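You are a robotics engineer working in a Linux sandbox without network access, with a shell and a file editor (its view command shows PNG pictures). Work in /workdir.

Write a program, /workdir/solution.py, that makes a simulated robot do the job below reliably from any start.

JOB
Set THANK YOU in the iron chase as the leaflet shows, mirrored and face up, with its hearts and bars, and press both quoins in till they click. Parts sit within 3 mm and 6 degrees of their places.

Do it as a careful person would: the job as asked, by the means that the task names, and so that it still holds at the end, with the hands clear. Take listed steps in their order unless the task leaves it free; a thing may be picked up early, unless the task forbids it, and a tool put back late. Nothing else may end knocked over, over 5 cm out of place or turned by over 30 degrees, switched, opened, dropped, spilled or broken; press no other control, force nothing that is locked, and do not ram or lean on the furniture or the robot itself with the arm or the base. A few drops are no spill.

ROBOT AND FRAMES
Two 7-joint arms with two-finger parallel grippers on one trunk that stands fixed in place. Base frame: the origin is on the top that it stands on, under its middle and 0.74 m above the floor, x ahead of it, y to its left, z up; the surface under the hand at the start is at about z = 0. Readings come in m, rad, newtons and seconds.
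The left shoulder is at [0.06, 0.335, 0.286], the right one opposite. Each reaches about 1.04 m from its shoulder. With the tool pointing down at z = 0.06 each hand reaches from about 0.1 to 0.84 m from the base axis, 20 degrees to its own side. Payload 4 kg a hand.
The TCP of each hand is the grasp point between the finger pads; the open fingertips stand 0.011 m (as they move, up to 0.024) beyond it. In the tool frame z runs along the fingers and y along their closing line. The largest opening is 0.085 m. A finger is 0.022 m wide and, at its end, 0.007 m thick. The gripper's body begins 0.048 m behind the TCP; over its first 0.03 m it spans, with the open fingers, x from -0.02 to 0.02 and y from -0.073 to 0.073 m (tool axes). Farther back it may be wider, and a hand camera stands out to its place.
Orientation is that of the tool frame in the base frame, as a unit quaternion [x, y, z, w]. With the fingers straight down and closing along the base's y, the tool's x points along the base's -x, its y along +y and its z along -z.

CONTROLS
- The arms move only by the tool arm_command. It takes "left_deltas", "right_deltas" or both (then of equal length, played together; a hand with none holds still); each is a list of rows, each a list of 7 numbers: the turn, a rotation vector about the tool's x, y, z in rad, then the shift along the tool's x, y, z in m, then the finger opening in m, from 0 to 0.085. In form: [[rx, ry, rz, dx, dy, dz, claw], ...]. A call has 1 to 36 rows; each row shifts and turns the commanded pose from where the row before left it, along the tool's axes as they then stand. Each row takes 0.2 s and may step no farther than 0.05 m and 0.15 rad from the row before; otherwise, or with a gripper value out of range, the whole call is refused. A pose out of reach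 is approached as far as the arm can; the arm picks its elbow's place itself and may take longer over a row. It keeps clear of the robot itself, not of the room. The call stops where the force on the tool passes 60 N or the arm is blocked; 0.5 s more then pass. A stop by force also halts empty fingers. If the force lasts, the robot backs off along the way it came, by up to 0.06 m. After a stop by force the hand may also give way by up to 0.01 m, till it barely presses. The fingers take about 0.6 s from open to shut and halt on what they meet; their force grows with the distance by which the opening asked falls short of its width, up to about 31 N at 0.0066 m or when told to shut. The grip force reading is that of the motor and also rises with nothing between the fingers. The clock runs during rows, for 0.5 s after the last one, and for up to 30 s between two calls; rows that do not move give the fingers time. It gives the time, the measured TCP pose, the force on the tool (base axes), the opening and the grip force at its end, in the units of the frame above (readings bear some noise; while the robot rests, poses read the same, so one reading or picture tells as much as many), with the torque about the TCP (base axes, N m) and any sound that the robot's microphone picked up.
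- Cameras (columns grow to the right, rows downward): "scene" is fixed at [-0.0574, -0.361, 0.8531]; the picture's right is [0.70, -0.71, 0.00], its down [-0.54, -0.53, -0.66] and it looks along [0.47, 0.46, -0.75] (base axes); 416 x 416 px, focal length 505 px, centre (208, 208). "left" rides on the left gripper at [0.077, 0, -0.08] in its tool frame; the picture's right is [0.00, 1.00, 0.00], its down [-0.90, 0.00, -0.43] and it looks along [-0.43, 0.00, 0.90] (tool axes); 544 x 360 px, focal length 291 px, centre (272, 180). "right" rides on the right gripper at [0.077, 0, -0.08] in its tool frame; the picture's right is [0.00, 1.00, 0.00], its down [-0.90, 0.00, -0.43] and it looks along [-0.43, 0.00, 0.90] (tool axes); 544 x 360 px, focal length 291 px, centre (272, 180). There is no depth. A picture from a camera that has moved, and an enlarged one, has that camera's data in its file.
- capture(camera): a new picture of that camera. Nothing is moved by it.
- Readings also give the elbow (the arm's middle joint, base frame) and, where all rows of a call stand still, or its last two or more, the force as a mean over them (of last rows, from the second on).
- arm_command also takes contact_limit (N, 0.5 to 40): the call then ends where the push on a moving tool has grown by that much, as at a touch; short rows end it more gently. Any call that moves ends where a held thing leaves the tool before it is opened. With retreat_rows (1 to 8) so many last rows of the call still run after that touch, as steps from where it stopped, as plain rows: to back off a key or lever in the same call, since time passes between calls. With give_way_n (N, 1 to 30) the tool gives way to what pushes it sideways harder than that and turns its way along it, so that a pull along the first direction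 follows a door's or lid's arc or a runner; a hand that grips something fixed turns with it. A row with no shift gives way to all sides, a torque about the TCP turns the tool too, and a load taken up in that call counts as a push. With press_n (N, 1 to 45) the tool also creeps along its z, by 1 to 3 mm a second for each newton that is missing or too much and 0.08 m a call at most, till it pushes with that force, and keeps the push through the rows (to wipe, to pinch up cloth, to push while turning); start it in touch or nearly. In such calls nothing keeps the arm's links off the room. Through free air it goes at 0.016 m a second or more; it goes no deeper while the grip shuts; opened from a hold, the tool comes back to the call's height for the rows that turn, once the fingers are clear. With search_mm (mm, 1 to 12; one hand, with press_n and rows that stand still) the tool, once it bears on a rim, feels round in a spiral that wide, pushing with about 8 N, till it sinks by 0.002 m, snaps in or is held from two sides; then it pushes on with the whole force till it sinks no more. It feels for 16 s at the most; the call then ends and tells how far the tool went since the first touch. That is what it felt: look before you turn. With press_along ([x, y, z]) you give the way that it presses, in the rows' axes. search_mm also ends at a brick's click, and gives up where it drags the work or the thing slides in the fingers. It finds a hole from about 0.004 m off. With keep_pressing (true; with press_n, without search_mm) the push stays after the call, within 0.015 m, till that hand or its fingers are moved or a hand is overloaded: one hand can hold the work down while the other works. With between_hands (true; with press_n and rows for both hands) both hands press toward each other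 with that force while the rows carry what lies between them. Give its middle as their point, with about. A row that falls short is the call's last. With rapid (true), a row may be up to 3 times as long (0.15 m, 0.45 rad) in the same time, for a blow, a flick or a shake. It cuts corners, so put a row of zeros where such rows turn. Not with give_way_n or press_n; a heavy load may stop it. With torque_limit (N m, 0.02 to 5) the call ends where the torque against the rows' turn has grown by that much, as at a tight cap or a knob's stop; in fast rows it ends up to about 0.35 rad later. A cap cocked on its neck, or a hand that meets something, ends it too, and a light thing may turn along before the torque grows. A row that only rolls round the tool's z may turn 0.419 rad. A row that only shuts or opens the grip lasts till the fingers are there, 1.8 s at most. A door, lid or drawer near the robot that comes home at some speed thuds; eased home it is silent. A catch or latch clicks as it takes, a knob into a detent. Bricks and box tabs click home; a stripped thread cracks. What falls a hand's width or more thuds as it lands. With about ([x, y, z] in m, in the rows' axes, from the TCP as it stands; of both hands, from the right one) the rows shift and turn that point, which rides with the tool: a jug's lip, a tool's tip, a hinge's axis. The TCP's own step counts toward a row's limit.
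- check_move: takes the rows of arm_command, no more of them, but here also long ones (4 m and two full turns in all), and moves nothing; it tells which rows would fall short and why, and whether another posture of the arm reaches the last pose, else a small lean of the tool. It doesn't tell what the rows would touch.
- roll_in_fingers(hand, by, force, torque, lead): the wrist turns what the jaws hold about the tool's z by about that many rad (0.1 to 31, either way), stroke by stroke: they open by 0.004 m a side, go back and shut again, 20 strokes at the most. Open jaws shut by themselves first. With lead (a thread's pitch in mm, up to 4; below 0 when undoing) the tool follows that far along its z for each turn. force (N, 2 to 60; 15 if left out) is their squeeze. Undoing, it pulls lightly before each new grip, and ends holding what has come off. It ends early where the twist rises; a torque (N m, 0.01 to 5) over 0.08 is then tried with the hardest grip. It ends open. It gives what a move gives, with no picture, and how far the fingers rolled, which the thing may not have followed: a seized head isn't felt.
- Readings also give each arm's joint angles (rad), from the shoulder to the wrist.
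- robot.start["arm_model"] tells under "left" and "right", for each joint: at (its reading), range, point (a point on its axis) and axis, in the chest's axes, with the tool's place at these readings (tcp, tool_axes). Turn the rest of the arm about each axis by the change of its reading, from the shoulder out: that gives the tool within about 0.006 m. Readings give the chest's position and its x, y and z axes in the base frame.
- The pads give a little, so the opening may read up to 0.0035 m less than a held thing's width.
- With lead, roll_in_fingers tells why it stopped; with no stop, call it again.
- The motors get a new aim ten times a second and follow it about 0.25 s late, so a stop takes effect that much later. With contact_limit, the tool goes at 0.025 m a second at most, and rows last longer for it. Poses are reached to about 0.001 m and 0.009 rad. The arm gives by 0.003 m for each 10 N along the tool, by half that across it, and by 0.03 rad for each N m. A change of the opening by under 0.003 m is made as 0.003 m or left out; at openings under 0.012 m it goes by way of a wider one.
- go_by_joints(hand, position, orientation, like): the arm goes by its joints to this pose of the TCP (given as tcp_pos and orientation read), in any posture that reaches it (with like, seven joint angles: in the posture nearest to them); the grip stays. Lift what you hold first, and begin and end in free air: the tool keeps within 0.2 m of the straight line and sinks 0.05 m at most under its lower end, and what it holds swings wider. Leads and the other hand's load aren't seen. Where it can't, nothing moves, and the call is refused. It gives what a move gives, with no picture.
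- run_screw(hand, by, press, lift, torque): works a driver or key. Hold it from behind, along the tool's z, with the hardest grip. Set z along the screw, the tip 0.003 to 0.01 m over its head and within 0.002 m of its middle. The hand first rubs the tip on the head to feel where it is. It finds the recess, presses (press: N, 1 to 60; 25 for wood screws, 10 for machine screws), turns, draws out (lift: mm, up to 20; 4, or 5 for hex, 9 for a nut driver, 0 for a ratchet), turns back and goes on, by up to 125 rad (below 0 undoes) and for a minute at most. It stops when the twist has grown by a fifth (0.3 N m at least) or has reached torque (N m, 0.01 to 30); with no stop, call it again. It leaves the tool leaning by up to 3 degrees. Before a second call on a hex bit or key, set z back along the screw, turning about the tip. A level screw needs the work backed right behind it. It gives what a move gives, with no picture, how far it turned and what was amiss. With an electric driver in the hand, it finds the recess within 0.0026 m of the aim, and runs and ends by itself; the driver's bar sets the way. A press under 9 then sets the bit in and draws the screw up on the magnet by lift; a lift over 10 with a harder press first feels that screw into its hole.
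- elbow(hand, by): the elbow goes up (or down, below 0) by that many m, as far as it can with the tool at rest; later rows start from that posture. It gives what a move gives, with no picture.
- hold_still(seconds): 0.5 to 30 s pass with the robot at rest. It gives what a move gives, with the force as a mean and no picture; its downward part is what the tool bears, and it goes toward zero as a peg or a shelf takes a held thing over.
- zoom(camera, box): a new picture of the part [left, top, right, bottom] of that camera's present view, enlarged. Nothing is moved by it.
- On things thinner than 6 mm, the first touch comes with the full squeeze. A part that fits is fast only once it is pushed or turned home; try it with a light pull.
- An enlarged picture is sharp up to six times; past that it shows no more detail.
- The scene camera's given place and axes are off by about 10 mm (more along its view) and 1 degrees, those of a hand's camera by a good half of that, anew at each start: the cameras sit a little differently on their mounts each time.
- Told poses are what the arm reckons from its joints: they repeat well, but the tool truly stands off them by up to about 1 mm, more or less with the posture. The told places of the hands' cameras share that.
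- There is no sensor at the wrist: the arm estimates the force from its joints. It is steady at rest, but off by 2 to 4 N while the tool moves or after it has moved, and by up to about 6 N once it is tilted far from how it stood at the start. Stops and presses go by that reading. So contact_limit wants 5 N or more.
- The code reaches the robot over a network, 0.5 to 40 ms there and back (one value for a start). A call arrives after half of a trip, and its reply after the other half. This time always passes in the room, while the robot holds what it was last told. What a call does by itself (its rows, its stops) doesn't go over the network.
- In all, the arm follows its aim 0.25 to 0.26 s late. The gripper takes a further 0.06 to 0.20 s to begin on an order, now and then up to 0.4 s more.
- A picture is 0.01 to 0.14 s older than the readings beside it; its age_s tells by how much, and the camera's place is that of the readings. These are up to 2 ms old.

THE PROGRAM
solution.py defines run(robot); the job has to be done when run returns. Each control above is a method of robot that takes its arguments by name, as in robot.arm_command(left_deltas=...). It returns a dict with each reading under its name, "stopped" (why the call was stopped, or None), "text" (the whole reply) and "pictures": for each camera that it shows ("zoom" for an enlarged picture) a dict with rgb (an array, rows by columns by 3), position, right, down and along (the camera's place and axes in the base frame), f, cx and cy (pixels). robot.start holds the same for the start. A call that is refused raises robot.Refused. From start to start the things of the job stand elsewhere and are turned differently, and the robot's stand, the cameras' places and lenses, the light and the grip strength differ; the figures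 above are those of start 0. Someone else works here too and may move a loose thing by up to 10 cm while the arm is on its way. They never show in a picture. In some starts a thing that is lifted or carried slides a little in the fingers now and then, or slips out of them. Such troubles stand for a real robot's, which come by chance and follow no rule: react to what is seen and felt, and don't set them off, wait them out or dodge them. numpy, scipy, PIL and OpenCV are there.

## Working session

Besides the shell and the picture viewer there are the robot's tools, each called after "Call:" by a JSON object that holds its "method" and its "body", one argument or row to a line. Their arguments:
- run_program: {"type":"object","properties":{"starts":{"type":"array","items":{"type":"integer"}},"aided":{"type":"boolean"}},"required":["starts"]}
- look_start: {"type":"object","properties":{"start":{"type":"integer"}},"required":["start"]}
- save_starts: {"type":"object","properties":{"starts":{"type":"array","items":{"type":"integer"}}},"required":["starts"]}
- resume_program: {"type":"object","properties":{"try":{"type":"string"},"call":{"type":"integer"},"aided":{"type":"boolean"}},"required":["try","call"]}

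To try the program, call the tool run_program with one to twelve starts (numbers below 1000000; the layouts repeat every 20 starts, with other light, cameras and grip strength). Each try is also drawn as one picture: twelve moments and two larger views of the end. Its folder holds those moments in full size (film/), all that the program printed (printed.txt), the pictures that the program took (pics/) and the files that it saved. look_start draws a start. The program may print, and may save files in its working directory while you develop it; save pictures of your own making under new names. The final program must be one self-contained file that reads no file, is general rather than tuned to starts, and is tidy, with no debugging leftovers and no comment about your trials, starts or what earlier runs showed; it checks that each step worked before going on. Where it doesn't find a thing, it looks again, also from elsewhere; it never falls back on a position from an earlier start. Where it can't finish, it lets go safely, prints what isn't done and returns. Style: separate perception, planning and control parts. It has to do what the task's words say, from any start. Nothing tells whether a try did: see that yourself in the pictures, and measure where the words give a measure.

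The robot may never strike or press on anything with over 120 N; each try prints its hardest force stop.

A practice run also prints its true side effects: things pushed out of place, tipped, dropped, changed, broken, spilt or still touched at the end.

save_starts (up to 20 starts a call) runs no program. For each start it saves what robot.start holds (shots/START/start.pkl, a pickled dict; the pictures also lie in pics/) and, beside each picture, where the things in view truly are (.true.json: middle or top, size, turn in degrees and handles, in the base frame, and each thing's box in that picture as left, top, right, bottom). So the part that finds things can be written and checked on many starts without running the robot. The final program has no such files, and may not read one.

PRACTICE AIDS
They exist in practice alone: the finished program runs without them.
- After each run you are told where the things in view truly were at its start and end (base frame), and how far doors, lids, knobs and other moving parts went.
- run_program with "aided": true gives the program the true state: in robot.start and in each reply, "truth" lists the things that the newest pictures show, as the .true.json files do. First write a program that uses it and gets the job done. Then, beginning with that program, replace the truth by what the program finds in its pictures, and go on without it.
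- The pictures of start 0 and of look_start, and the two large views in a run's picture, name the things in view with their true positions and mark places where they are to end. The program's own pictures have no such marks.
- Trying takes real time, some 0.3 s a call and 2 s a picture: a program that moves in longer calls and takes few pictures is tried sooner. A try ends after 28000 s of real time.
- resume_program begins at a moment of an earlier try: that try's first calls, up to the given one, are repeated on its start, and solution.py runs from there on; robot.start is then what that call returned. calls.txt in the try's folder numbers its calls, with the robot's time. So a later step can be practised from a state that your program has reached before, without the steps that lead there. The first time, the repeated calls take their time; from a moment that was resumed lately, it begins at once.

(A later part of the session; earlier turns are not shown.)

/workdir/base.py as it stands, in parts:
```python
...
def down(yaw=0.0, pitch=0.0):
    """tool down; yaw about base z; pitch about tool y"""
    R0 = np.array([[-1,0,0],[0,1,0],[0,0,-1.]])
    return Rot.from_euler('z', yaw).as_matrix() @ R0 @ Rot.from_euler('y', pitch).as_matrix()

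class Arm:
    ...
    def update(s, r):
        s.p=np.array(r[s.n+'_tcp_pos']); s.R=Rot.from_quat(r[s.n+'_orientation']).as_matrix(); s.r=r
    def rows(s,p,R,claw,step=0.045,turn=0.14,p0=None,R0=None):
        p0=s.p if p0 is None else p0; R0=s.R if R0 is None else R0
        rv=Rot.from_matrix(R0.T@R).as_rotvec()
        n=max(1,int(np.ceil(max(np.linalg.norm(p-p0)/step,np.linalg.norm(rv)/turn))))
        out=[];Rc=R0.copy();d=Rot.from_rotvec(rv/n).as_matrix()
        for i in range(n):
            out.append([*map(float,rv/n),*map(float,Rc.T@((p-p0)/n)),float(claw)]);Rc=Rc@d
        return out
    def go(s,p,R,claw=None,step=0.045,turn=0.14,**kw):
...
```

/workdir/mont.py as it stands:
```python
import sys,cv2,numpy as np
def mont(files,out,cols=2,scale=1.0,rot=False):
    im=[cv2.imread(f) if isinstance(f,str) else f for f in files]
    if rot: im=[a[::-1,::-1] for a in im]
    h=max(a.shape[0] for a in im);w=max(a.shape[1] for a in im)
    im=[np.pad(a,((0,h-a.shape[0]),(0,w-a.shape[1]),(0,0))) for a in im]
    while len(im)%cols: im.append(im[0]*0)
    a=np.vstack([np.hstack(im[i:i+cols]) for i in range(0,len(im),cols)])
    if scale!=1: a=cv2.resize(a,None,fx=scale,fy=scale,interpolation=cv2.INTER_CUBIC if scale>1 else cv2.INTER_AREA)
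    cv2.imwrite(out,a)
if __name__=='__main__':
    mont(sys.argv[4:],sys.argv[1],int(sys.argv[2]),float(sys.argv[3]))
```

```bash
cd /workdir; ls . runs/004*; grep -v '^go' runs/004*/printed.txt
```

```text
.:
base.py
ex1.py
mont.py
pics
runs
shots
solution.py
start0
v

runs/004_start11:
cal11.pkl
calls.txt
film
film.png
pics
printed.txt
solution.py
[0.178, 0.374, -0.674, 2.056, 0.323, 0.815, 1.799]
[0.291, 0.469, -0.475, 2.066, 0.325, 0.684, 1.361]
[0.449, 0.442, -0.265, 2.054, 0.185, 0.667, 0.74]
[-0.377, 0.349, -0.731, 2.222, -0.288, 0.545, 1.508]
[0.866, 0.593, -0.133, 1.527, 0.244, 1.288, 0.482]
[0.579, 0.216, -0.021, 2.194, -0.056, 0.534, 0.192]
[1.393, 0.304, 0.656, 2.332, 0.066, 0.351, -0.838]
[0.878, 0.349, 0.429, 1.824, -0.166, 1.002, -0.375]
[0.998, 0.419, 0.557, 2.058, -0.319, 0.756, -1.005]
[1.183, 0.48, 0.773, 2.121, -0.504, 0.724, -1.653]
[1.501, 0.661, 0.974, 1.702, -0.206, 1.269, -2.056]
touch 0.085 0.0852 [ 0.3501 -0.1198  0.019 ] [-0.1, 0.1, 0.1] stopped in row 16 (right hand): the force on the tool changed by as much as was asked; the commanded pose now lies on the row's line, as far along as the tool got
[0.3501, -0.1198, 0.019] [0.0, -0.3, 0.0]
touch 0.06 0.06 [ 0.3506 -0.1198  0.027 ] [-0.2, 0.7, 0.8] stopped in row 12 (right hand): the force on the tool changed by as much as was asked; the commanded pose now lies on the row's line, as far along as the tool got
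[0.3507, -0.1196, 0.027] [-0.2, 1.1, 0.6]
touch 0.04 0.0401 [ 0.3499 -0.1201  0.0305] [-0.5, -0.9, 1.3] stopped in row 10 (right hand): the force on the tool changed by as much as was asked; the commanded pose now lies on the row's line, as far along as the tool got
[0.3499, -0.1201, 0.0305] [-0.4, -0.7, 1.3]
touch 0.025 0.0252 [ 0.3494 -0.1203  0.0319] [-0.5, 0.5, 0.7] stopped in row 9 (right hand): the force on the tool changed by as much as was asked; the commanded pose now lies on the row's line, as far along as the tool got
[0.3495, -0.1203, 0.032] [-0.5, 0.2, 0.3]
touch 0.012 0.012 [ 0.3499 -0.1194  0.0322] [0.3, -0.2, 0.6] stopped in row 8 (right hand): the force on the tool changed by as much as was asked; the commanded pose now lies on the row's line, as far along as the tool got
[0.3499, -0.1194, 0.0322] [0.3, -0.2, 0.3]
touch 0.0 0.0 [ 0.35   -0.1201  0.0318] [0.2, 1.3, -0.7] stopped in row 9 (right hand): the force on the tool changed by as much as was asked; the commanded pose now lies on the row's line, as far along as the tool got
[0.35, -0.12, 0.0319] [0.3, 1.3, -1.0]
touch [0.293, -0.12] 0.0 [ 0.2929 -0.1197  0.0439] [0.5, 0.4, -0.6] stopped in row 8 (right hand): the force on the tool changed by as much as was asked; the commanded pose now lies on the row's line, as far along as the tool got
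[0.2929, -0.1197, 0.0439] [0.5, 0.2, -0.9]
touch [0.407, -0.12] 0.0 [ 0.4068 -0.1205  0.0441] [0.7, 1.6, 0.7] stopped in row 8 (right hand): the force on the tool changed by as much as was asked; the commanded pose now lies on the row's line, as far along as the tool got
[0.4068, -0.1204, 0.0441] [0.8, 1.7, 0.5]
touch [0.16, -0.12] 0.0 [ 0.1602 -0.1191  0.0238] [1.8, 0.9, -0.6] stopped in row 17 (right hand): the force on the tool changed by as much as was asked; the commanded pose now lies on the row's line, as far along as the tool got
[0.1601, -0.1192, 0.0238] [1.5, 0.9, -1.0]
[0.66, 0.766, -0.709, 1.426, 0.515, 1.143, 1.398]
[0.709, 0.803, -0.55, 1.442, 0.459, 1.03, 0.979]
[0.801, 0.766, -0.356, 1.436, 0.293, 0.988, 0.344]
[0.375, 0.557, -0.613, 1.855, 0.119, 0.499, 0.614]
[1.087, 1.037, -0.133, 0.618, 0.199, 1.698, 0.412]
[1.04, 0.546, 0.019, 1.641, 0.07, 0.763, -0.332]
[1.426, 0.635, 0.374, 1.669, 0.08, 0.745, -1.19]
[1.025, 0.691, 0.204, 1.215, -0.131, 1.251, -0.817]
[1.187, 0.707, 0.393, 1.471, -0.304, 1.026, -1.48]
[1.33, 0.759, 0.59, 1.515, -0.464, 1.009, -2.183]
[1.283, 1.009, 0.538, 0.75, -0.213, 1.784, -2.477]
```

```bash
cd /workdir; cat > fitcal.py <<'EOF'
import pickle,numpy as np,cv2
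from scipy.spatial.transform import Rotation as Rot
from scipy.optimize import least_squares
from scipy import ndimage as ndi
from mont import mont
D=pickle.load(open('runs/004_start11/cal11.pkl','rb'))
def cam(d,c):
    p=d['pic'];A=np.array([p['right'],p['down'],p['along']]).T
    u,_,vt=np.linalg.svd(A);A=u@vt
    return p['position']+A@c[:3],A@Rot.from_rotvec(c[3:6]).as_matrix()
def proj(d,c,P):
    o,A=cam(d,c);q=(P-o)@A;p=d['pic']
    xy=q[:,:2]/q[:,2:]
    xy=xy*(1+c[6]+c[7]*(xy**2).sum(1,keepdims=True))
    return xy*p['f']+[p['cx'],p['cy']]
def segs(g,o):
    x,y,yaw,hx,hy,ox,oy,zt,zb=g
    c,s=np.cos(yaw),np.sin(yaw);R=np.array([[c,-s,0],[s,c,0],[0,0,1]]);T=np.array([x,y,0])
    ol=(o-T)@R;out=[]
    for (a,b,inner) in((hx,hy,1),(ox,oy,0)):
        for n in((1,0),(-1,0),(0,1),(0,-1)):
            n=np.array([*n,0.]);t=np.array([-n[1],n[0],0]);h=a if n[0] else b;l=(b if n[0] else a)
            light=-n if inner else n
            z=zb if (ol-n*h)@light>0 else zt
            k=np.linspace(-0.8,0.8,17)[:,None]
            out.append((n*h+t*l*k+[0,0,z],np.tile(t,(17,1)),np.tile(light,(17,1))))
    P,t,l=[np.vstack(a) for a in zip(*out)]
    return P@R.T+T,t@R.T,l@R.T
def measure(d,c,g,rng):
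    o,A=cam(d,c);P,t,l=segs(g,o)
    u=proj(d,c,P);tt=proj(d,c,P+t*1e-3)-u;n=np.c_[-tt[:,1],tt[:,0]];n/=np.linalg.norm(n,axis=1,keepdims=True)
    n*=np.sign(((proj(d,c,P+l*1e-3)-u)*n).sum(1))[:,None]
    px=d['pic']['f']/((P-o)@A[:,2])
    r=max(3,rng*px.mean());s=np.arange(-r,r+.01,0.25)
    im=ndi.gaussian_gradient_magnitude if 0 else None
    G=ndi.gaussian_filter(d['pic']['rgb'].astype(float).mean(2),0.7)
    Q=u[:,None]+n[:,None]*s[None,:,None]
    pr=ndi.map_coordinates(G,[Q[...,1]-.5,Q[...,0]-.5],order=3,cval=np.nan,mode='nearest')
    gr=np.gradient(pr,axis=1)*4
    i=gr.argmax(1);ok=(gr.max(1)>4)&(i>1)&(i<len(s)-2)&(Q[...,0].min(1)>2)&(Q[...,0].max(1)<542)&(Q[...,1].min(1)>2)&(Q[...,1].max(1)<358)
    i=np.clip(i,1,len(s)-2);k=np.arange(len(i));a,b,cc=gr[k,i-1],gr[k,i],gr[k,i+1]
    off=s[i]+0.125*(a-cc)/np.minimum(a-2*b+cc,-1e-6)
    return ok,u+n*off[:,None],n,px
g0=np.array([0.35,-0.118,0,0.049,0.069,0.064,0.084,0.02,0.008])
for hand in('right','left'):
    V=[d for d in D if d['hand']==hand]
    x=np.r_[np.zeros(8),g0]
    for it,rng in enumerate([0.008,0.008,0.004,0.002,0.001,0.001]):
        M=[measure(d,x[:8],x[8:],rng) for d in V]
        free=np.array([0,1,2,3,4,5,8,9,10]+([11,12,13,14,16] if it>1 else [])+([6,7,15] if it>4 else []))
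        def res(v):
            y=x.copy();y[free]=v;o=[]
            for d,(ok,q,n,px) in zip(V,M):
                P=segs(y[8:],cam(d,x[:8])[0])[0]
                o.append((((proj(d,y[:8],P)-q)*n).sum(1)/px*1000)[ok])
            return np.concatenate(o)
        r=least_squares(res,x[free],loss='soft_l1' if it<2 else 'cauchy',f_scale=0.3,x_scale=1e-3);x[free]=r.x
        print(hand,len(r.fun),np.median(abs(r.fun)).round(3),(x*1000).round(2))
    # per view offsets
    for d,(ok,q,n,px) in zip(V,M):
        def res(v):
            y=x.copy();y[[8,9,10]]+=v[:3];y[[15,16]]+=v[3]
            return (((proj(d,y[:8],segs(y[8:],cam(d,x[:8])[0])[0])-q)*n).sum(1)/px*1000)[ok]
        r=least_squares(res,np.zeros(4),loss='cauchy',f_scale=0.2,x_scale=1e-3)
        print('   ',round(d['pic']['f']),ok.sum(),(r.x*1000).round(2),np.median(abs(r.fun)).round(3))
    np.save(f'cal_{hand}.npy',x)
EOF
python3 fitcal.py
```

```text
right 2029 0.698 [   0.69    1.45   -2.42   11.27    7.78  -19.88    0.      0.    347.39
 -125.93   22.95   49.     69.     64.     84.     20.      8.  ]
right 2882 0.393 [   1.53   -1.71   -4.1     0.36    5.84   -7.24    0.      0.    347.48
 -130.02   10.19   49.     69.     64.     84.     20.      8.  ]
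right 2913 0.11 [ 1.3100e+00 -1.6500e+00 -6.3900e+00  1.3000e-01  6.3200e+00  7.1700e+00
  0.0000e+00  0.0000e+00  3.4724e+02 -1.3002e+02 -3.8900e+00  5.0120e+01
  6.9450e+01  6.4780e+01  8.4010e+01  2.0000e+01  8.6800e+00]
right 2902 0.111 [ 1.3000e+00 -1.6500e+00 -6.4000e+00  1.5000e-01  6.3500e+00  7.0900e+00
  0.0000e+00  0.0000e+00  3.4724e+02 -1.3002e+02 -3.8100e+00  5.0120e+01
  6.9450e+01  6.4790e+01  8.4010e+01  2.0000e+01  8.6800e+00]
right 2907 0.111 [ 1.3000e+00 -1.6400e+00 -6.3900e+00  1.7000e-01  6.3500e+00  7.1000e+00
  0.0000e+00  0.0000e+00  3.4724e+02 -1.3002e+02 -3.8300e+00  5.0110e+01
  6.9450e+01  6.4780e+01  8.4010e+01  2.0000e+01  8.6800e+00]
right 2907 0.104 [ 1.2900e+00 -1.7100e+00 -6.2900e+00  2.2000e-01  6.3800e+00  7.6000e+00
 -7.6000e-01  4.5100e+00  3.4724e+02 -1.3002e+02 -4.3000e+00  5.0150e+01
  6.9480e+01  6.4860e+01  8.4090e+01  1.9700e+01  8.5100e+00]
    291 134 [ 0.06 -0.23 -0.26 -0.21] 0.06
    454 136 [ 0.04 -0.11 -0.26 -0.15] 0.082
    291 132 [0.01 0.37 0.23 0.27] 0.075
    363 133 [ 0.02  0.12 -0.16  0.27] 0.11
    291 136 [ 0.06 -0.07 -1.47 -0.08] 0.061
    363 136 [ 0.06 -0.08 -0.46 -0.17] 0.052
    291 136 [-0.09 -0.    0.63  0.01] 0.127
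    454 119 [-0.06  0.08 -0.18  0.03] 0.049
    291 136 [-0.37 -0.19  0.48  0.  ] 0.128
    545 136 [0.07 0.22 0.23 0.09] 0.04
    291 134 [-0.02 -0.07 -0.68 -0.1 ] 0.123
    454 132 [ 0.   -0.1  -0.05 -0.05] 0.043
    291 134 [-0.04  0.16  1.4   0.02] 0.078
    400 134 [ 0.04  0.05 -0.24 -0.08] 0.054
    291 136 [-0.13 -0.06  0.5   0.  ] 0.206
    545 136 [ 0.16 -0.   -0.47  0.03] 0.047
    291 132 [-0.02 -0.06  0.13  0.13] 0.082
    400 124 [-0.03 -0.02  0.79  0.09] 0.05
    291 136 [ 0.14 -0.08 -0.24 -0.04] 0.07
    363 118 [ 0.08  0.08  0.41 -0.07] 0.074
    291 135 [-0.28  0.01  2.35 -0.18] 0.117
    509 122 [-0.09  0.02 -0.17  0.08] 0.05
left 1995 0.668 [  -0.52    4.58   -3.84   12.72    5.33  -40.99    0.      0.    347.09
 -117.67   34.98   49.     69.     64.     84.     20.      8.  ]
left 1951 0.521 [  -1.31    2.7    -4.82    4.22    7.83    2.08    0.      0.    347.06
 -114.13   -6.17   49.     69.     64.     84.     20.      8.  ]
left 1814 0.138 [  -0.79    2.89   -7.78    3.39    6.38  -15.96    0.      0.    346.89
 -114.85   11.22   49.99   68.56   64.59   83.82   20.      9.17]
left 1797 0.141 [  -0.79    2.83   -7.82    3.1     6.38  -16.43    0.      0.    346.89
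 -115.25   11.71   49.99   68.99   64.6    83.44   20.      9.22]
left 1809 0.141 [  -0.78    2.84   -7.79    3.12    6.36  -16.45    0.      0.    346.9
 -115.3    11.69   49.98   69.03   64.59   83.38   20.      9.24]
left 1807 0.141 [  -0.7     2.96   -7.61    3.11    6.07  -15.77  -15.55  -24.54  346.85
 -115.18   10.94   50.75   69.99   65.51   84.7    20.8     9.54]
    291 82 [ 0.11  0.16  0.96 -0.33] 0.072
    454 82 [ 0.09  0.2   0.77 -0.48] 0.094
    291 81 [ 0.28 -0.12  1.11 -0.2 ] 0.087
    363 79 [-0.08 -0.02  0.49 -0.21] 0.111
    291 70 [0.01 0.27 0.04 0.22] 0.087
    363 68 [ 0.07  0.03 -0.25  0.16] 0.064
    291 85 [ 0.08 -0.08 -0.2  -0.22] 0.092
    454 84 [ 0.06 -0.07  0.06 -0.04] 0.068
    291 68 [  0.19 -49.01  -2.14  -0.19] 0.09
    545 66 [  0.51 -56.69  -1.77  -0.2 ] 0.076
    291 84 [ 0.08 -0.5   0.53 -0.57] 0.093
    454 82 [ 0.16  0.08  0.81 -0.32] 0.051
    291 86 [-0.05  0.25 -0.22 -0.26] 0.098
    400 85 [-0.12  0.14 -0.6  -0.36] 0.06
    291 85 [-0.19 -0.33  0.36 -0.31] 0.123
    545 84 [ 0.01 -0.02  0.28  0.05] 0.049
    291 81 [ 0.28  0.5  -0.06  0.76] 0.077
    400 79 [0.2  0.19 0.14 0.63] 0.131
    291 104 [ 0.15 -0.01 -0.36  0.03] 0.12
    363 101 [ 0.21  0.13 -0.98  0.16] 0.078
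    291 86 [-0.23 -0.01  1.19  0.14] 0.091
    509 85 [-0.13 -0.09 -0.56  0.12] 0.065
```

View /workdir/v/a.png

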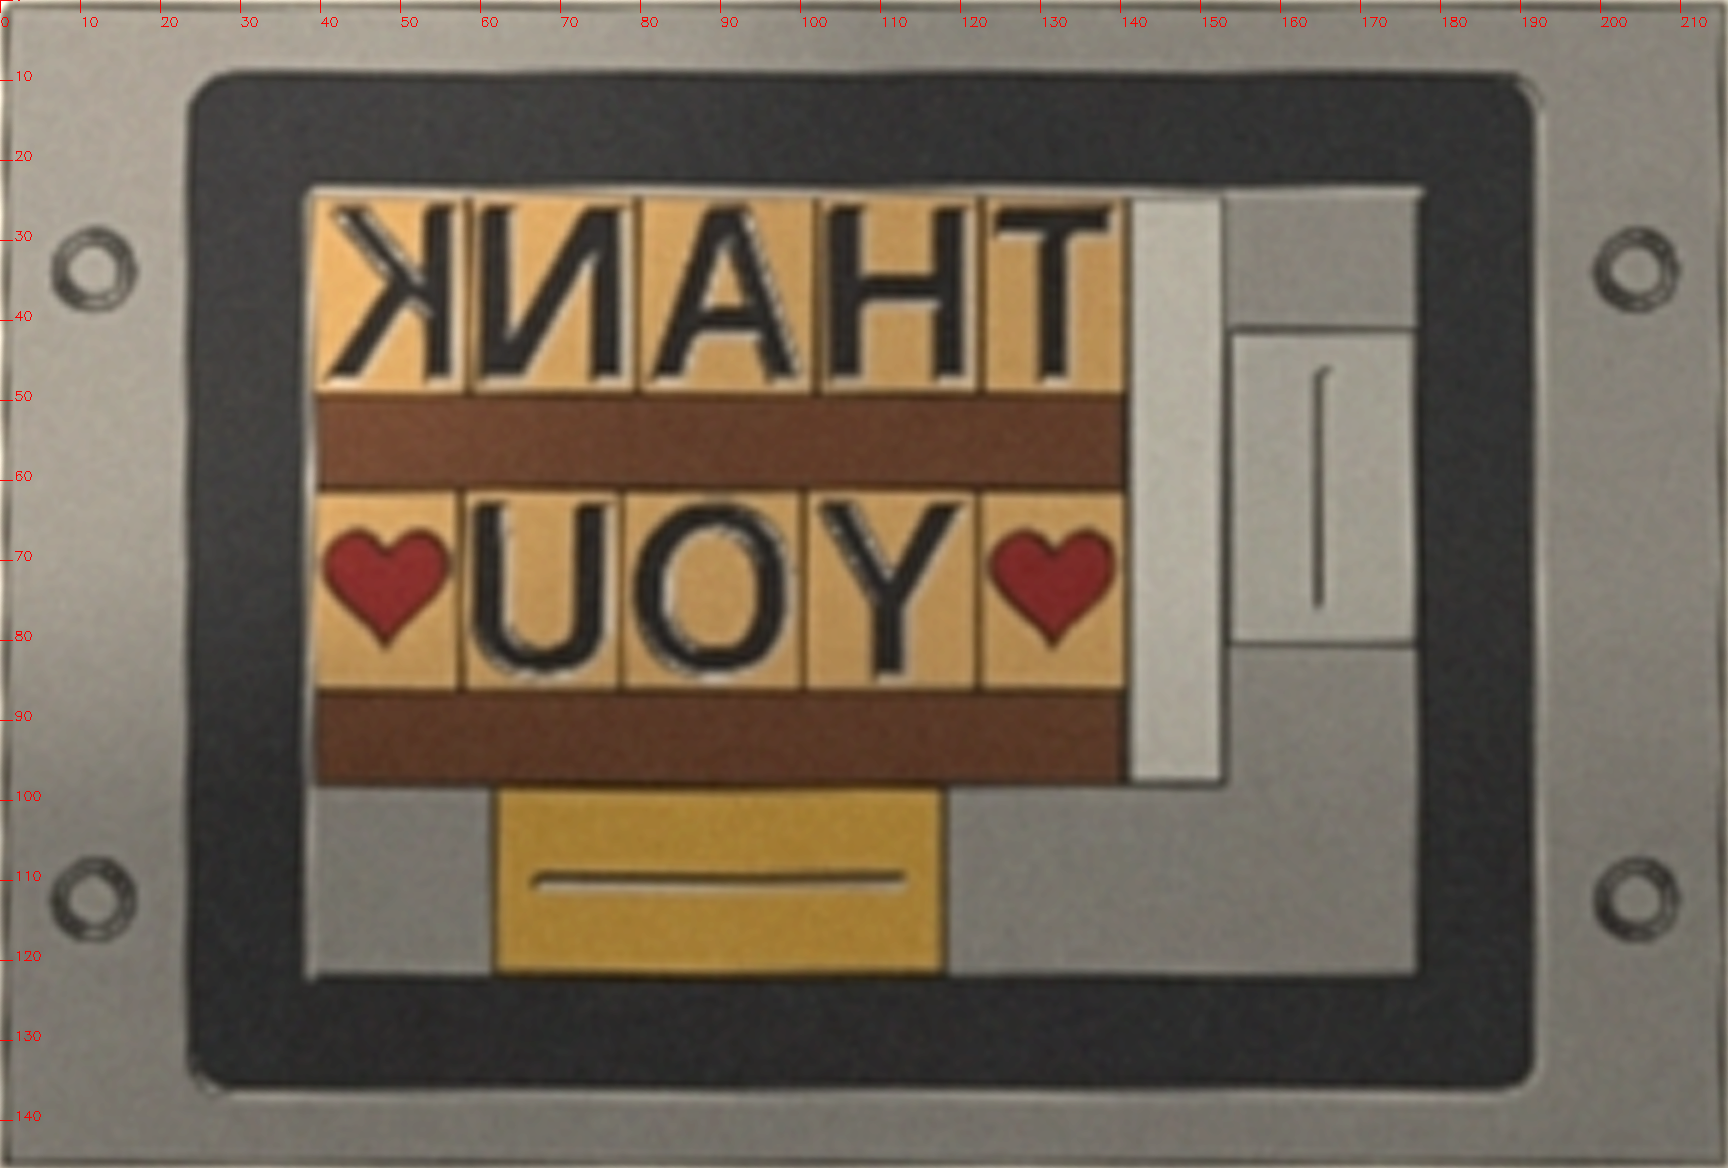

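```bash
cd /workdir; cat > truth.py <<'EOF'
import json,glob,numpy as np
def truth(s):
    T={}
    for f in glob.glob(f'/workdir/shots/{s%20}/pics/*.true.json'):
        for t in json.load(open(f))['things']: T[(t['name'],tuple(t['centre']))]=t
    return list(T.values())
EOF
python3 -c "
from truth import *
import cv2
from mont import mont
ims=[]
for s in range(20):
    im=np.full((330,460,3),255,'u1')
    f=lambda p:(int(210-p[1]*330),int(280-p[0]*330))
    for b in((0.06,.33),(0.06,-.33),(0,0)): cv2.circle(im,f(b),int(.046*330),(100,100,100),-1)
    for t in truth(s):
        c=np.array(t['centre'][:2]);a=np.radians(t['yaw']);R=np.array([[np.cos(a),-np.sin(a)],[np.sin(a),np.cos(a)]])
        P=[f(c+R@(np.array(t['size'][:2])/2*k)) for k in((1,1),(1,-1),(-1,-1),(-1,1))]
        cv2.polylines(im,[np.array(P)],True,(0,0,255) if t['foot_top_z'][0]>0.002 else (0,0,0))
        d=min(np.hypot(*(c-b)) for b in((0.06,.33),(0.06,-.33)));d0=np.hypot(*c)
        if d<0.17 or d0<0.16 or c[0]>0.55 and 'leaf' not in t['name']: print(s,t['name'],t['centre'],t['yaw'],'base',round(d,3),'pole',round(d0,3))
    cv2.putText(im,str(s),(5,20),0,.7,(255,0,0),2);cv2.rectangle(im,(0,0),(459,329),0)
    ims.append(im)
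mont(ims,'v/a.png',4)
"
```

```text
0 heart block [0.183, 0.274, 0.012] -122.0 base 0.135 pole 0.329
0 heart block [0.604, 0.325, 0.012] 32.0 base 0.544 pole 0.686
1 letter t block [0.122, 0.275, 0.012] 51.0 base 0.083 pole 0.301
2 letter k block [0.559, 0.377, 0.012] 27.0 base 0.501 pole 0.674
2 letter a block [0.192, 0.369, 0.012] 17.0 base 0.138 pole 0.416
2 heart block [0.171, 0.276, 0.012] -150.0 base 0.123 pole 0.325
3 heart block [0.074, 0.243, 0.012] -177.0 base 0.088 pole 0.254
3 heart block [0.107, 0.047, 0.012] 37.0 base 0.287 pole 0.117
4 letter k block [0.618, 0.305, 0.012] 107.0 base 0.559 pole 0.689
4 letter a block [0.167, 0.234, 0.012] -153.0 base 0.144 pole 0.287
4 heart block [0.569, 0.479, 0.012] 8.0 base 0.53 pole 0.744
4 letter u block [0.575, 0.278, 0.012] -178.0 base 0.518 pole 0.639
4 heart block [0.176, 0.284, 0.012] -105.0 base 0.125 pole 0.334
4 side bar [0.218, -0.388, 0.008] -74.0 base 0.168 pole 0.445
5 letter u block [0.637, 0.241, 0.012] 55.0 base 0.584 pole 0.681
6 letter a block [0.566, 0.215, 0.012] 12.0 base 0.519 pole 0.605
6 long brass quoin [0.15, -0.336, 0.01] 138.0 base 0.09 pole 0.368
7 letter k block [0.15, 0.269, 0.012] -90.0 base 0.109 pole 0.308
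7 letter y block [0.588, 0.37, 0.012] 162.0 base 0.53 pole 0.695
7 heart block [0.588, 0.203, 0.012] 3.0 base 0.543 pole 0.622
7 long bar [0.13, -0.231, 0.008] -128.0 base 0.121 pole 0.265
9 letter n block [-0.008, 0.121, 0.012] 171.0 base 0.22 pole 0.121
9 letter h block [0.123, -0.083, 0.012] -176.0 base 0.255 pole 0.148
9 heart block [0.136, 0.049, 0.012] 63.0 base 0.291 pole 0.145
9 short steel quoin [0.139, -0.018, 0.01] 103.0 base 0.322 pole 0.14
10 short steel quoin [0.072, -0.215, 0.01] 156.0 base 0.116 pole 0.227
11 letter a block [0.131, -0.018, 0.012] -5.0 base 0.32 pole 0.132
11 letter h block [0.203, 0.33, 0.012] -108.0 base 0.143 pole 0.387
11 heart block [0.088, 0.073, 0.012] 23.0 base 0.259 pole 0.114
11 long bar [0.159, -0.237, 0.008] 149.0 base 0.136 pole 0.285
11 short steel quoin [0.136, -0.456, 0.01] -17.0 base 0.147 pole 0.476
12 letter t block [0.107, 0.099, 0.012] -129.0 base 0.236 pole 0.146
12 letter o block [0.559, 0.204, 0.012] -2.0 base 0.515 pole 0.595
13 letter t block [0.667, 0.127, 0.012] 177.0 base 0.64 pole 0.679
13 letter u block [0.581, 0.256, 0.012] -90.0 base 0.526 pole 0.635
13 side bar [0.142, -0.218, 0.008] -89.0 base 0.139 pole 0.26
14 letter k block [0.567, 0.168, 0.012] 134.0 base 0.532 pole 0.591
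14 letter o block [0.594, 0.234, 0.012] 175.0 base 0.543 pole 0.638
14 long bar [0.136, -0.229, 0.008] -104.0 base 0.126 pole 0.266
16 letter a block [0.567, 0.194, 0.012] 82.0 base 0.525 pole 0.599
16 heart block [0.583, 0.249, 0.012] -17.0 base 0.529 pole 0.634
17 letter t block [0.637, 0.229, 0.012] -18.0 base 0.586 pole 0.677
17 letter y block [0.117, 0.218, 0.012] 107.0 base 0.126 pole 0.247
17 long bar [0.554, -0.38, 0.008] -98.0 base 0.497 pole 0.672
18 letter u block [0.605, 0.21, 0.012] 28.0 base 0.558 pole 0.64
19 letter o block [0.123, 0.08, 0.012] 30.0 base 0.258 pole 0.147
19 letter y block [0.145, 0.024, 0.012] 53.0 base 0.318 pole 0.147
```

View /workdir/v/a.png

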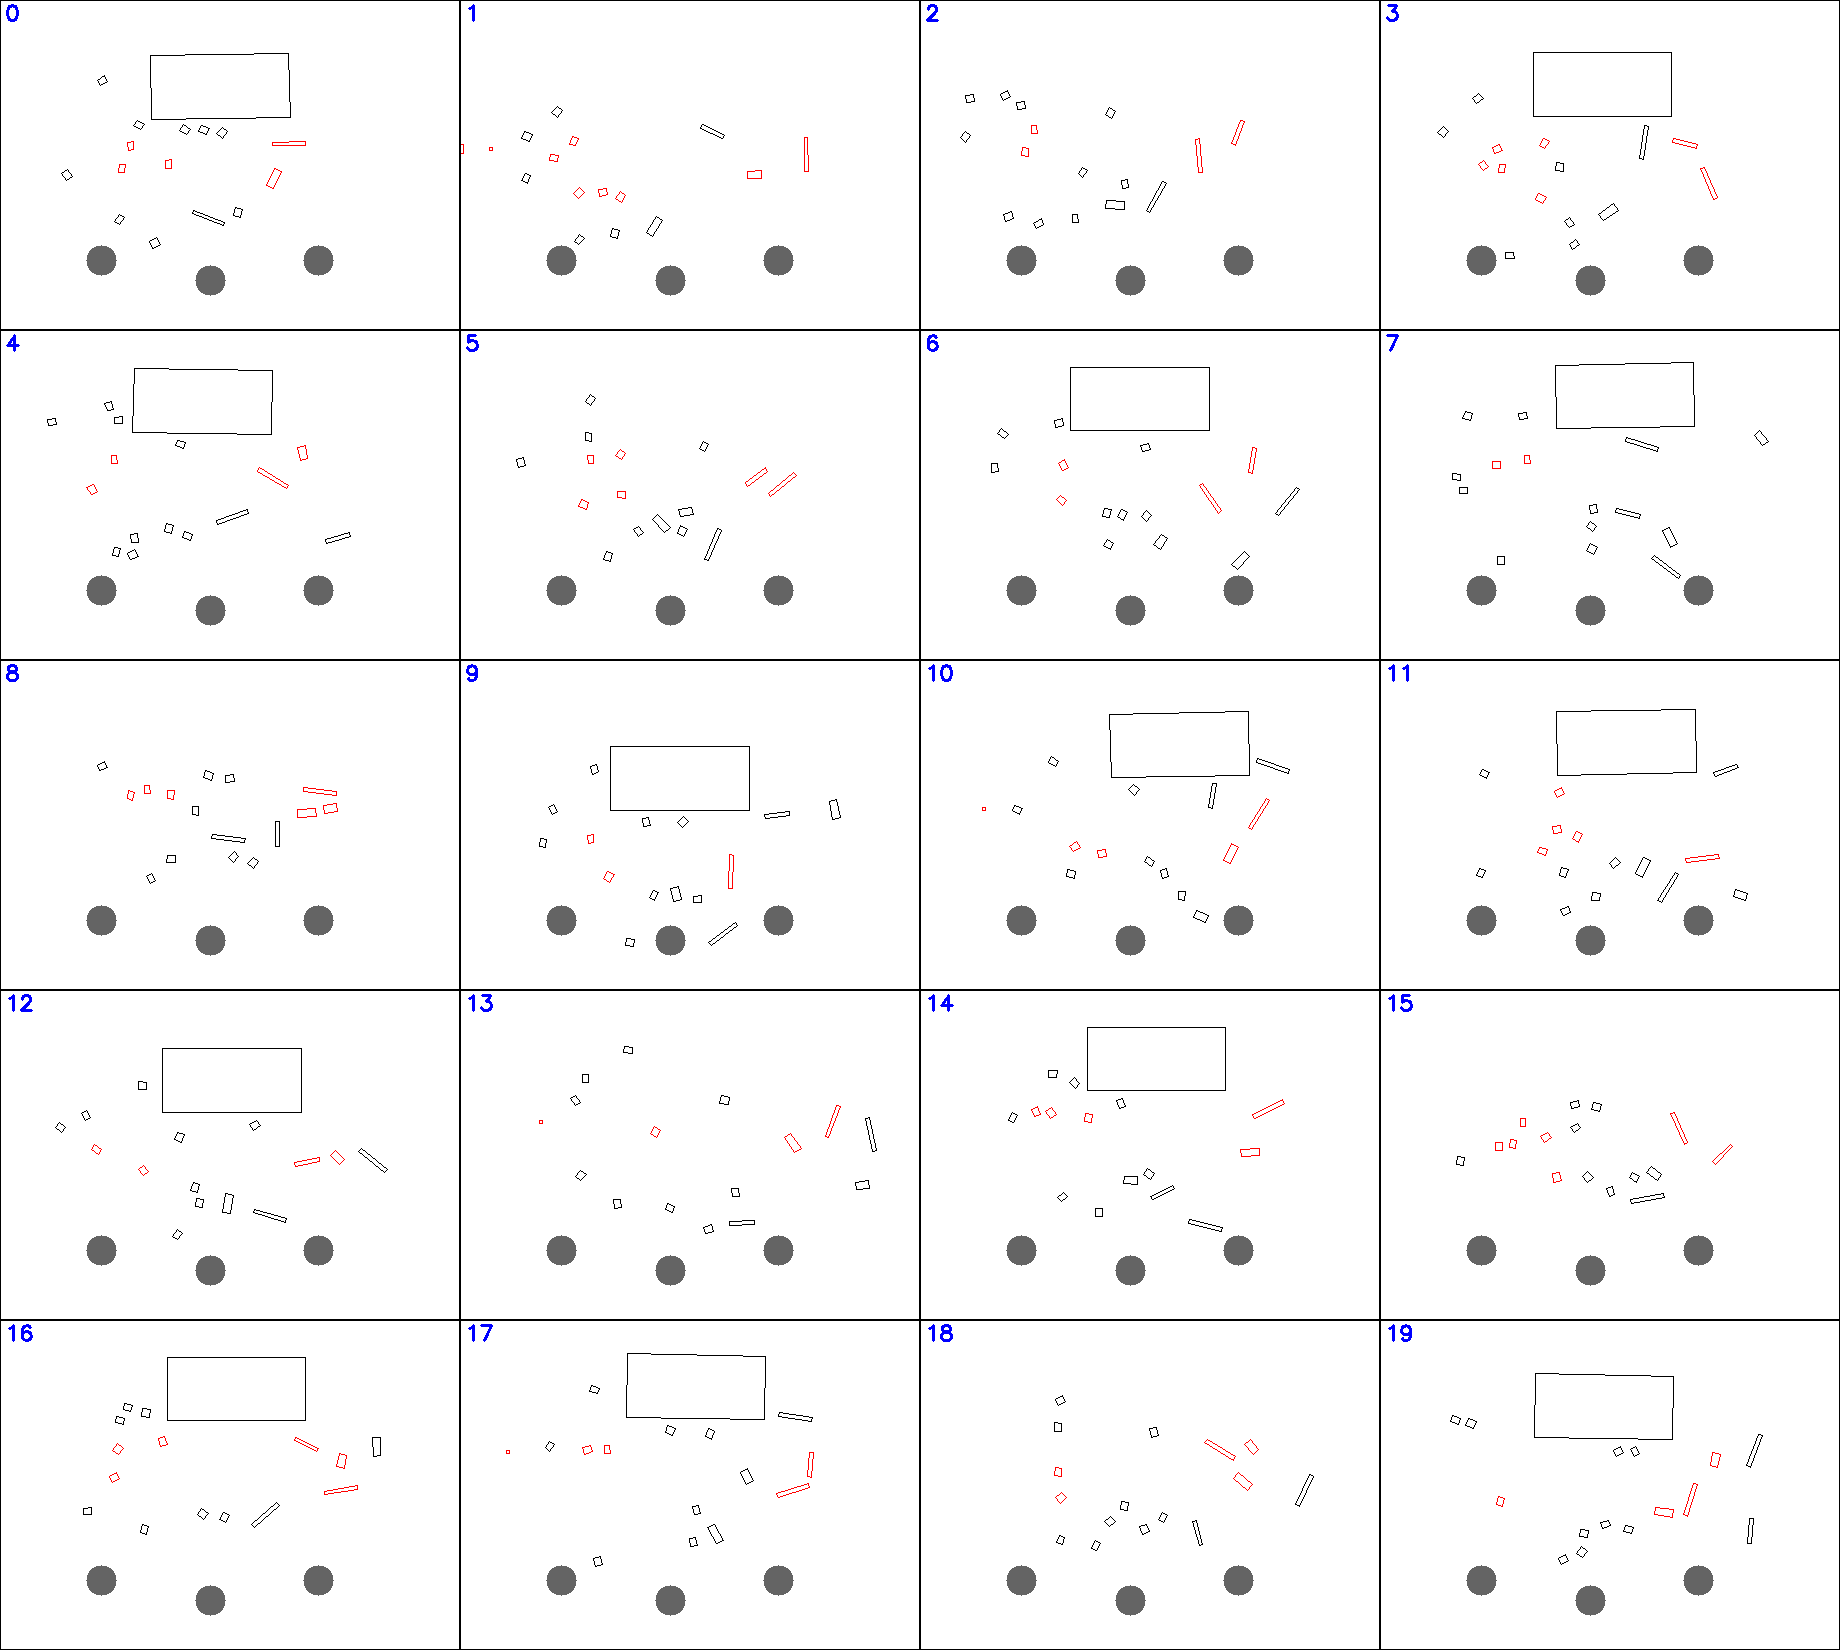

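```bash
cd /workdir; cat > ex1.py <<'EOF'
def longrows(A,way):
    p0,R0=A.p,A.R;rows=[]
    for p,R in way:
        rows.append([*map(float,Rot.from_matrix(R0.T@R).as_rotvec()),*map(float,R0.T@(np.array(p)-p0)),0.04]);p0,R0=np.array(p),R
    return rows
def run(robot):
    L=Arm(robot,'left');R=Arm(robot,'right')
    L.go([0.4,0.33,0.25],down(1.57),claw=0.04);L.go([0.4,0.33,0.25],down(3.14))
    R.go([0.4,-0.33,0.25],down(-1.57),claw=0.04);R.go([0.4,-0.33,0.25],down(-3.14))
    for x,y,a in[(0.122,0.275,51),(0.074,0.243,-177),(-0.008,0.121,171),(0.107,0.047,37),(0.15,-0.336,138),(0.018,-0.16,-55)]:
        for A in(L,R):
            for k in range(4):
                yaw=np.radians(a+90*k)
                r=robot.check_move(**{A.n+'_deltas':longrows(A,[([0.3,y,0.15],down(yaw)),([x,y,0.12],down(yaw)),([x,y,0.032],down(yaw))])})
                print(x,y,A.n,(a+90*k)%360,r['text'].replace('\n',' | '))
    print(r.keys())
    # precision
    A=R
    for tgt in([0.35,-0.1,0.1],[0.36,-0.1,0.1],[0.36,-0.101,0.1],[0.3,-0.2,0.06]):
        A.go(tgt,down(-1.57));e=lambda:(np.round((A.p-tgt)*1000,1),np.round(Rot.from_matrix(down(-1.57).T@A.R).as_rotvec()*1000,1),A.r['time'])
        print('  e',e());A.update(robot.hold_still(seconds=1));print('  h',e())
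        for i in range(3):
            A.go(tgt,down(-1.57));print('  c',e())
    print(A.r['text'])
EOF
cat base.py ex1.py > solution.py
```

```text
(no output)
```

Call:
{"method": "run_program", "body": {
  "starts": [11]
}}

```text
start 11: the program ran to its end; ended at 34 s after 72 calls; force stops 0; side effects: none; picture: runs/005_start11/film.png
truly, at the start (base frame, m): letter k block middle [0.447, 0.093, 0.017], turned 29.0 degrees; letter n block middle [0.204, 0.079, 0.012], turned -109.0 degrees; letter a block middle [0.131, -0.018, 0.012], turned -5.0 degrees; letter h block middle [0.203, 0.33, 0.012], turned -108.0 degrees; letter t block middle [0.504, 0.32, 0.012], turned -27.0 degrees; heart block middle [0.088, 0.073, 0.012], turned 23.0 degrees; letter u block middle [0.233, -0.075, 0.012], turned 43.0 degrees; letter o block middle [0.335, 0.099, 0.017], turned -171.0 degrees; letter y block middle [0.313, 0.037, 0.017], turned -120.0 degrees; heart block middle [0.269, 0.144, 0.017], turned -20.0 degrees; long bar middle [0.159, -0.237, 0.008], turned 149.0 degrees; long bar middle [0.247, -0.341, 0.013], turned -83.0 degrees; side bar middle [0.514, -0.412, 0.008], turned -69.0 degrees; short steel quoin middle [0.136, -0.456, 0.01], turned -17.0 degrees; long brass quoin middle [0.221, -0.16, 0.01], turned 155.0 degrees; type forme leaflet middle [0.599, -0.111, 0.133], turned -89.0 degrees
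truly, at the end (base frame, m): letter k block middle [0.447, 0.093, 0.017], turned 29.0 degrees; letter n block middle [0.204, 0.079, 0.012], turned -109.0 degrees; letter a block middle [0.131, -0.018, 0.012], turned -5.0 degrees; letter h block middle [0.203, 0.33, 0.012], turned -108.0 degrees; letter t block middle [0.504, 0.32, 0.012], turned -27.0 degrees; heart block middle [0.088, 0.073, 0.012], turned 23.0 degrees; letter u block middle [0.233, -0.075, 0.012], turned 43.0 degrees; letter o block middle [0.335, 0.099, 0.017], turned -171.0 degrees; letter y block middle [0.313, 0.037, 0.017], turned -120.0 degrees; heart block middle [0.269, 0.144, 0.017], turned -20.0 degrees; long bar middle [0.159, -0.237, 0.008], turned 149.0 degrees; long bar middle [0.247, -0.341, 0.013], turned -83.0 degrees; short steel quoin middle [0.136, -0.456, 0.01], turned -17.0 degrees; long brass quoin middle [0.221, -0.16, 0.01], turned 155.0 degrees; bar tray middle [0.338, -0.4, 0.005], turned -90.0 degrees; cross screw middle [0.398, 0.441, 0.014], turned -90.0 degrees
, -0.3,  0. ]), array([ 7.1,  1.4, -2. ]), 21.0)
  h (array([-0.2, -0.3,  0.1]), array([ 7.1,  1.4, -2. ]), 22.5)
go right [ 0.36 -0.1   0.1 ] -> [ 0.3597 -0.1003  0.0999] None []
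  c (array([-0.3, -0.3, -0.1]), array([-2.8, -8.5, -2. ]), 23.2)
go right [ 0.36 -0.1   0.1 ] -> [ 0.3608 -0.0999  0.0999] None []
  c (array([ 0.8,  0.1, -0.1]), array([-1.4,  1.4,  7.9]), 24.0)
go right [ 0.36 -0.1   0.1 ] -> [ 0.3589 -0.1001  0.0997] None []
  c (array([-1.1, -0.1, -0.3]), array([ 7.1,  1.4, -0.6]), 24.7)
go right [ 0.36  -0.101  0.1  ] -> [ 0.361  -0.1009  0.1008] None []
  e (array([1. , 0.1, 0.8]), array([-1.4,  1.4, -0.6]), 25.4)
  h (array([0.9, 0.1, 0.6]), array([-2.8, -0. , -0.6]), 27.0)
go right [ 0.36  -0.101  0.1  ] -> [ 0.3597 -0.1011  0.0996] None []
  c (array([-0.3, -0.1, -0.4]), array([-2.8, -0. , -0.6]), 27.7)
go right [ 0.36  -0.101  0.1  ] -> [ 0.36   -0.101   0.1007] None []
  c (array([0. , 0. , 0.7]), array([-2.8, -0. , -0.6]), 28.4)
go right [ 0.36  -0.101  0.1  ] -> [ 0.36   -0.1011  0.0995] None []
  c (array([ 0. , -0.1, -0.5]), array([ 7.1,  1.4, -0.6]), 29.2)
go right [ 0.3  -0.2   0.06] -> [ 0.2998 -0.2     0.0603] None []
  e (array([-0.2,  0. ,  0.3]), array([-2.8, -0. ,  0.8]), 30.3)
  h (array([-0.4,  0.5,  0.2]), array([ 0. , -2.8,  0.8]), 31.9)
go right [ 0.3  -0.2   0.06] -> [ 0.3008 -0.2007  0.0604] None []
  c (array([ 0.8, -0.7,  0.4]), array([ 0. , -2.8,  0.8]), 32.6)
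go right [ 0.3  -0.2   0.06] -> [ 0.2997 -0.1998  0.0593] None []
  c (array([-0.3,  0.2, -0.7]), array([-0. ,  5.7,  0.8]), 33.3)
go right [ 0.3  -0.2   0.06] -> [ 0.2998 -0.1995  0.0601] None []
  c (array([-0.2,  0.5,  0.1]), array([ 0. , -2.8,  0.8]), 34.0)
time: 34.0
left_tcp_pos: [0.4, 0.33, 0.25]
left_orientation: [1.0, -0.003, 0.003, -0.002]
left_contact_force: [0.3, -0.3, 1.2]
left_torque: [-0.05, 0.05, -0.03]
left_gripper_width: 0.0403
left_gripper_force: 0.2
left_joint angles: [-0.119, 0.143, -0.136, 1.901, 0.026, 1.093, -0.021]
left_elbow: [0.1181, 0.3422, 0.702]
right_tcp_pos: [0.2998, -0.1995, 0.0601]
right_orientation: [0.707, 0.707, -0.001, 0.001]
right_contact_force: [0.9, 0.3, -0.2]
right_torque: [0.08, 0.2, -0.07]
right_gripper_width: 0.0401
right_gripper_force: 0.0
right_joint angles: [0.159, 0.476, -0.438, 2.382, 0.56, 0.377, 0.49]
right_elbow: [0.2491, -0.3059, 0.661]
right joints allow a turn about the tool's z of: [5.411, -3.316]
chest position: [0.0001, -0.0001, 0.2858]
chest axes: [[1.0, 0.0, 0.0], [0.0, 1.0, 0.0], [0.0, 0.0, 1.0]]
```

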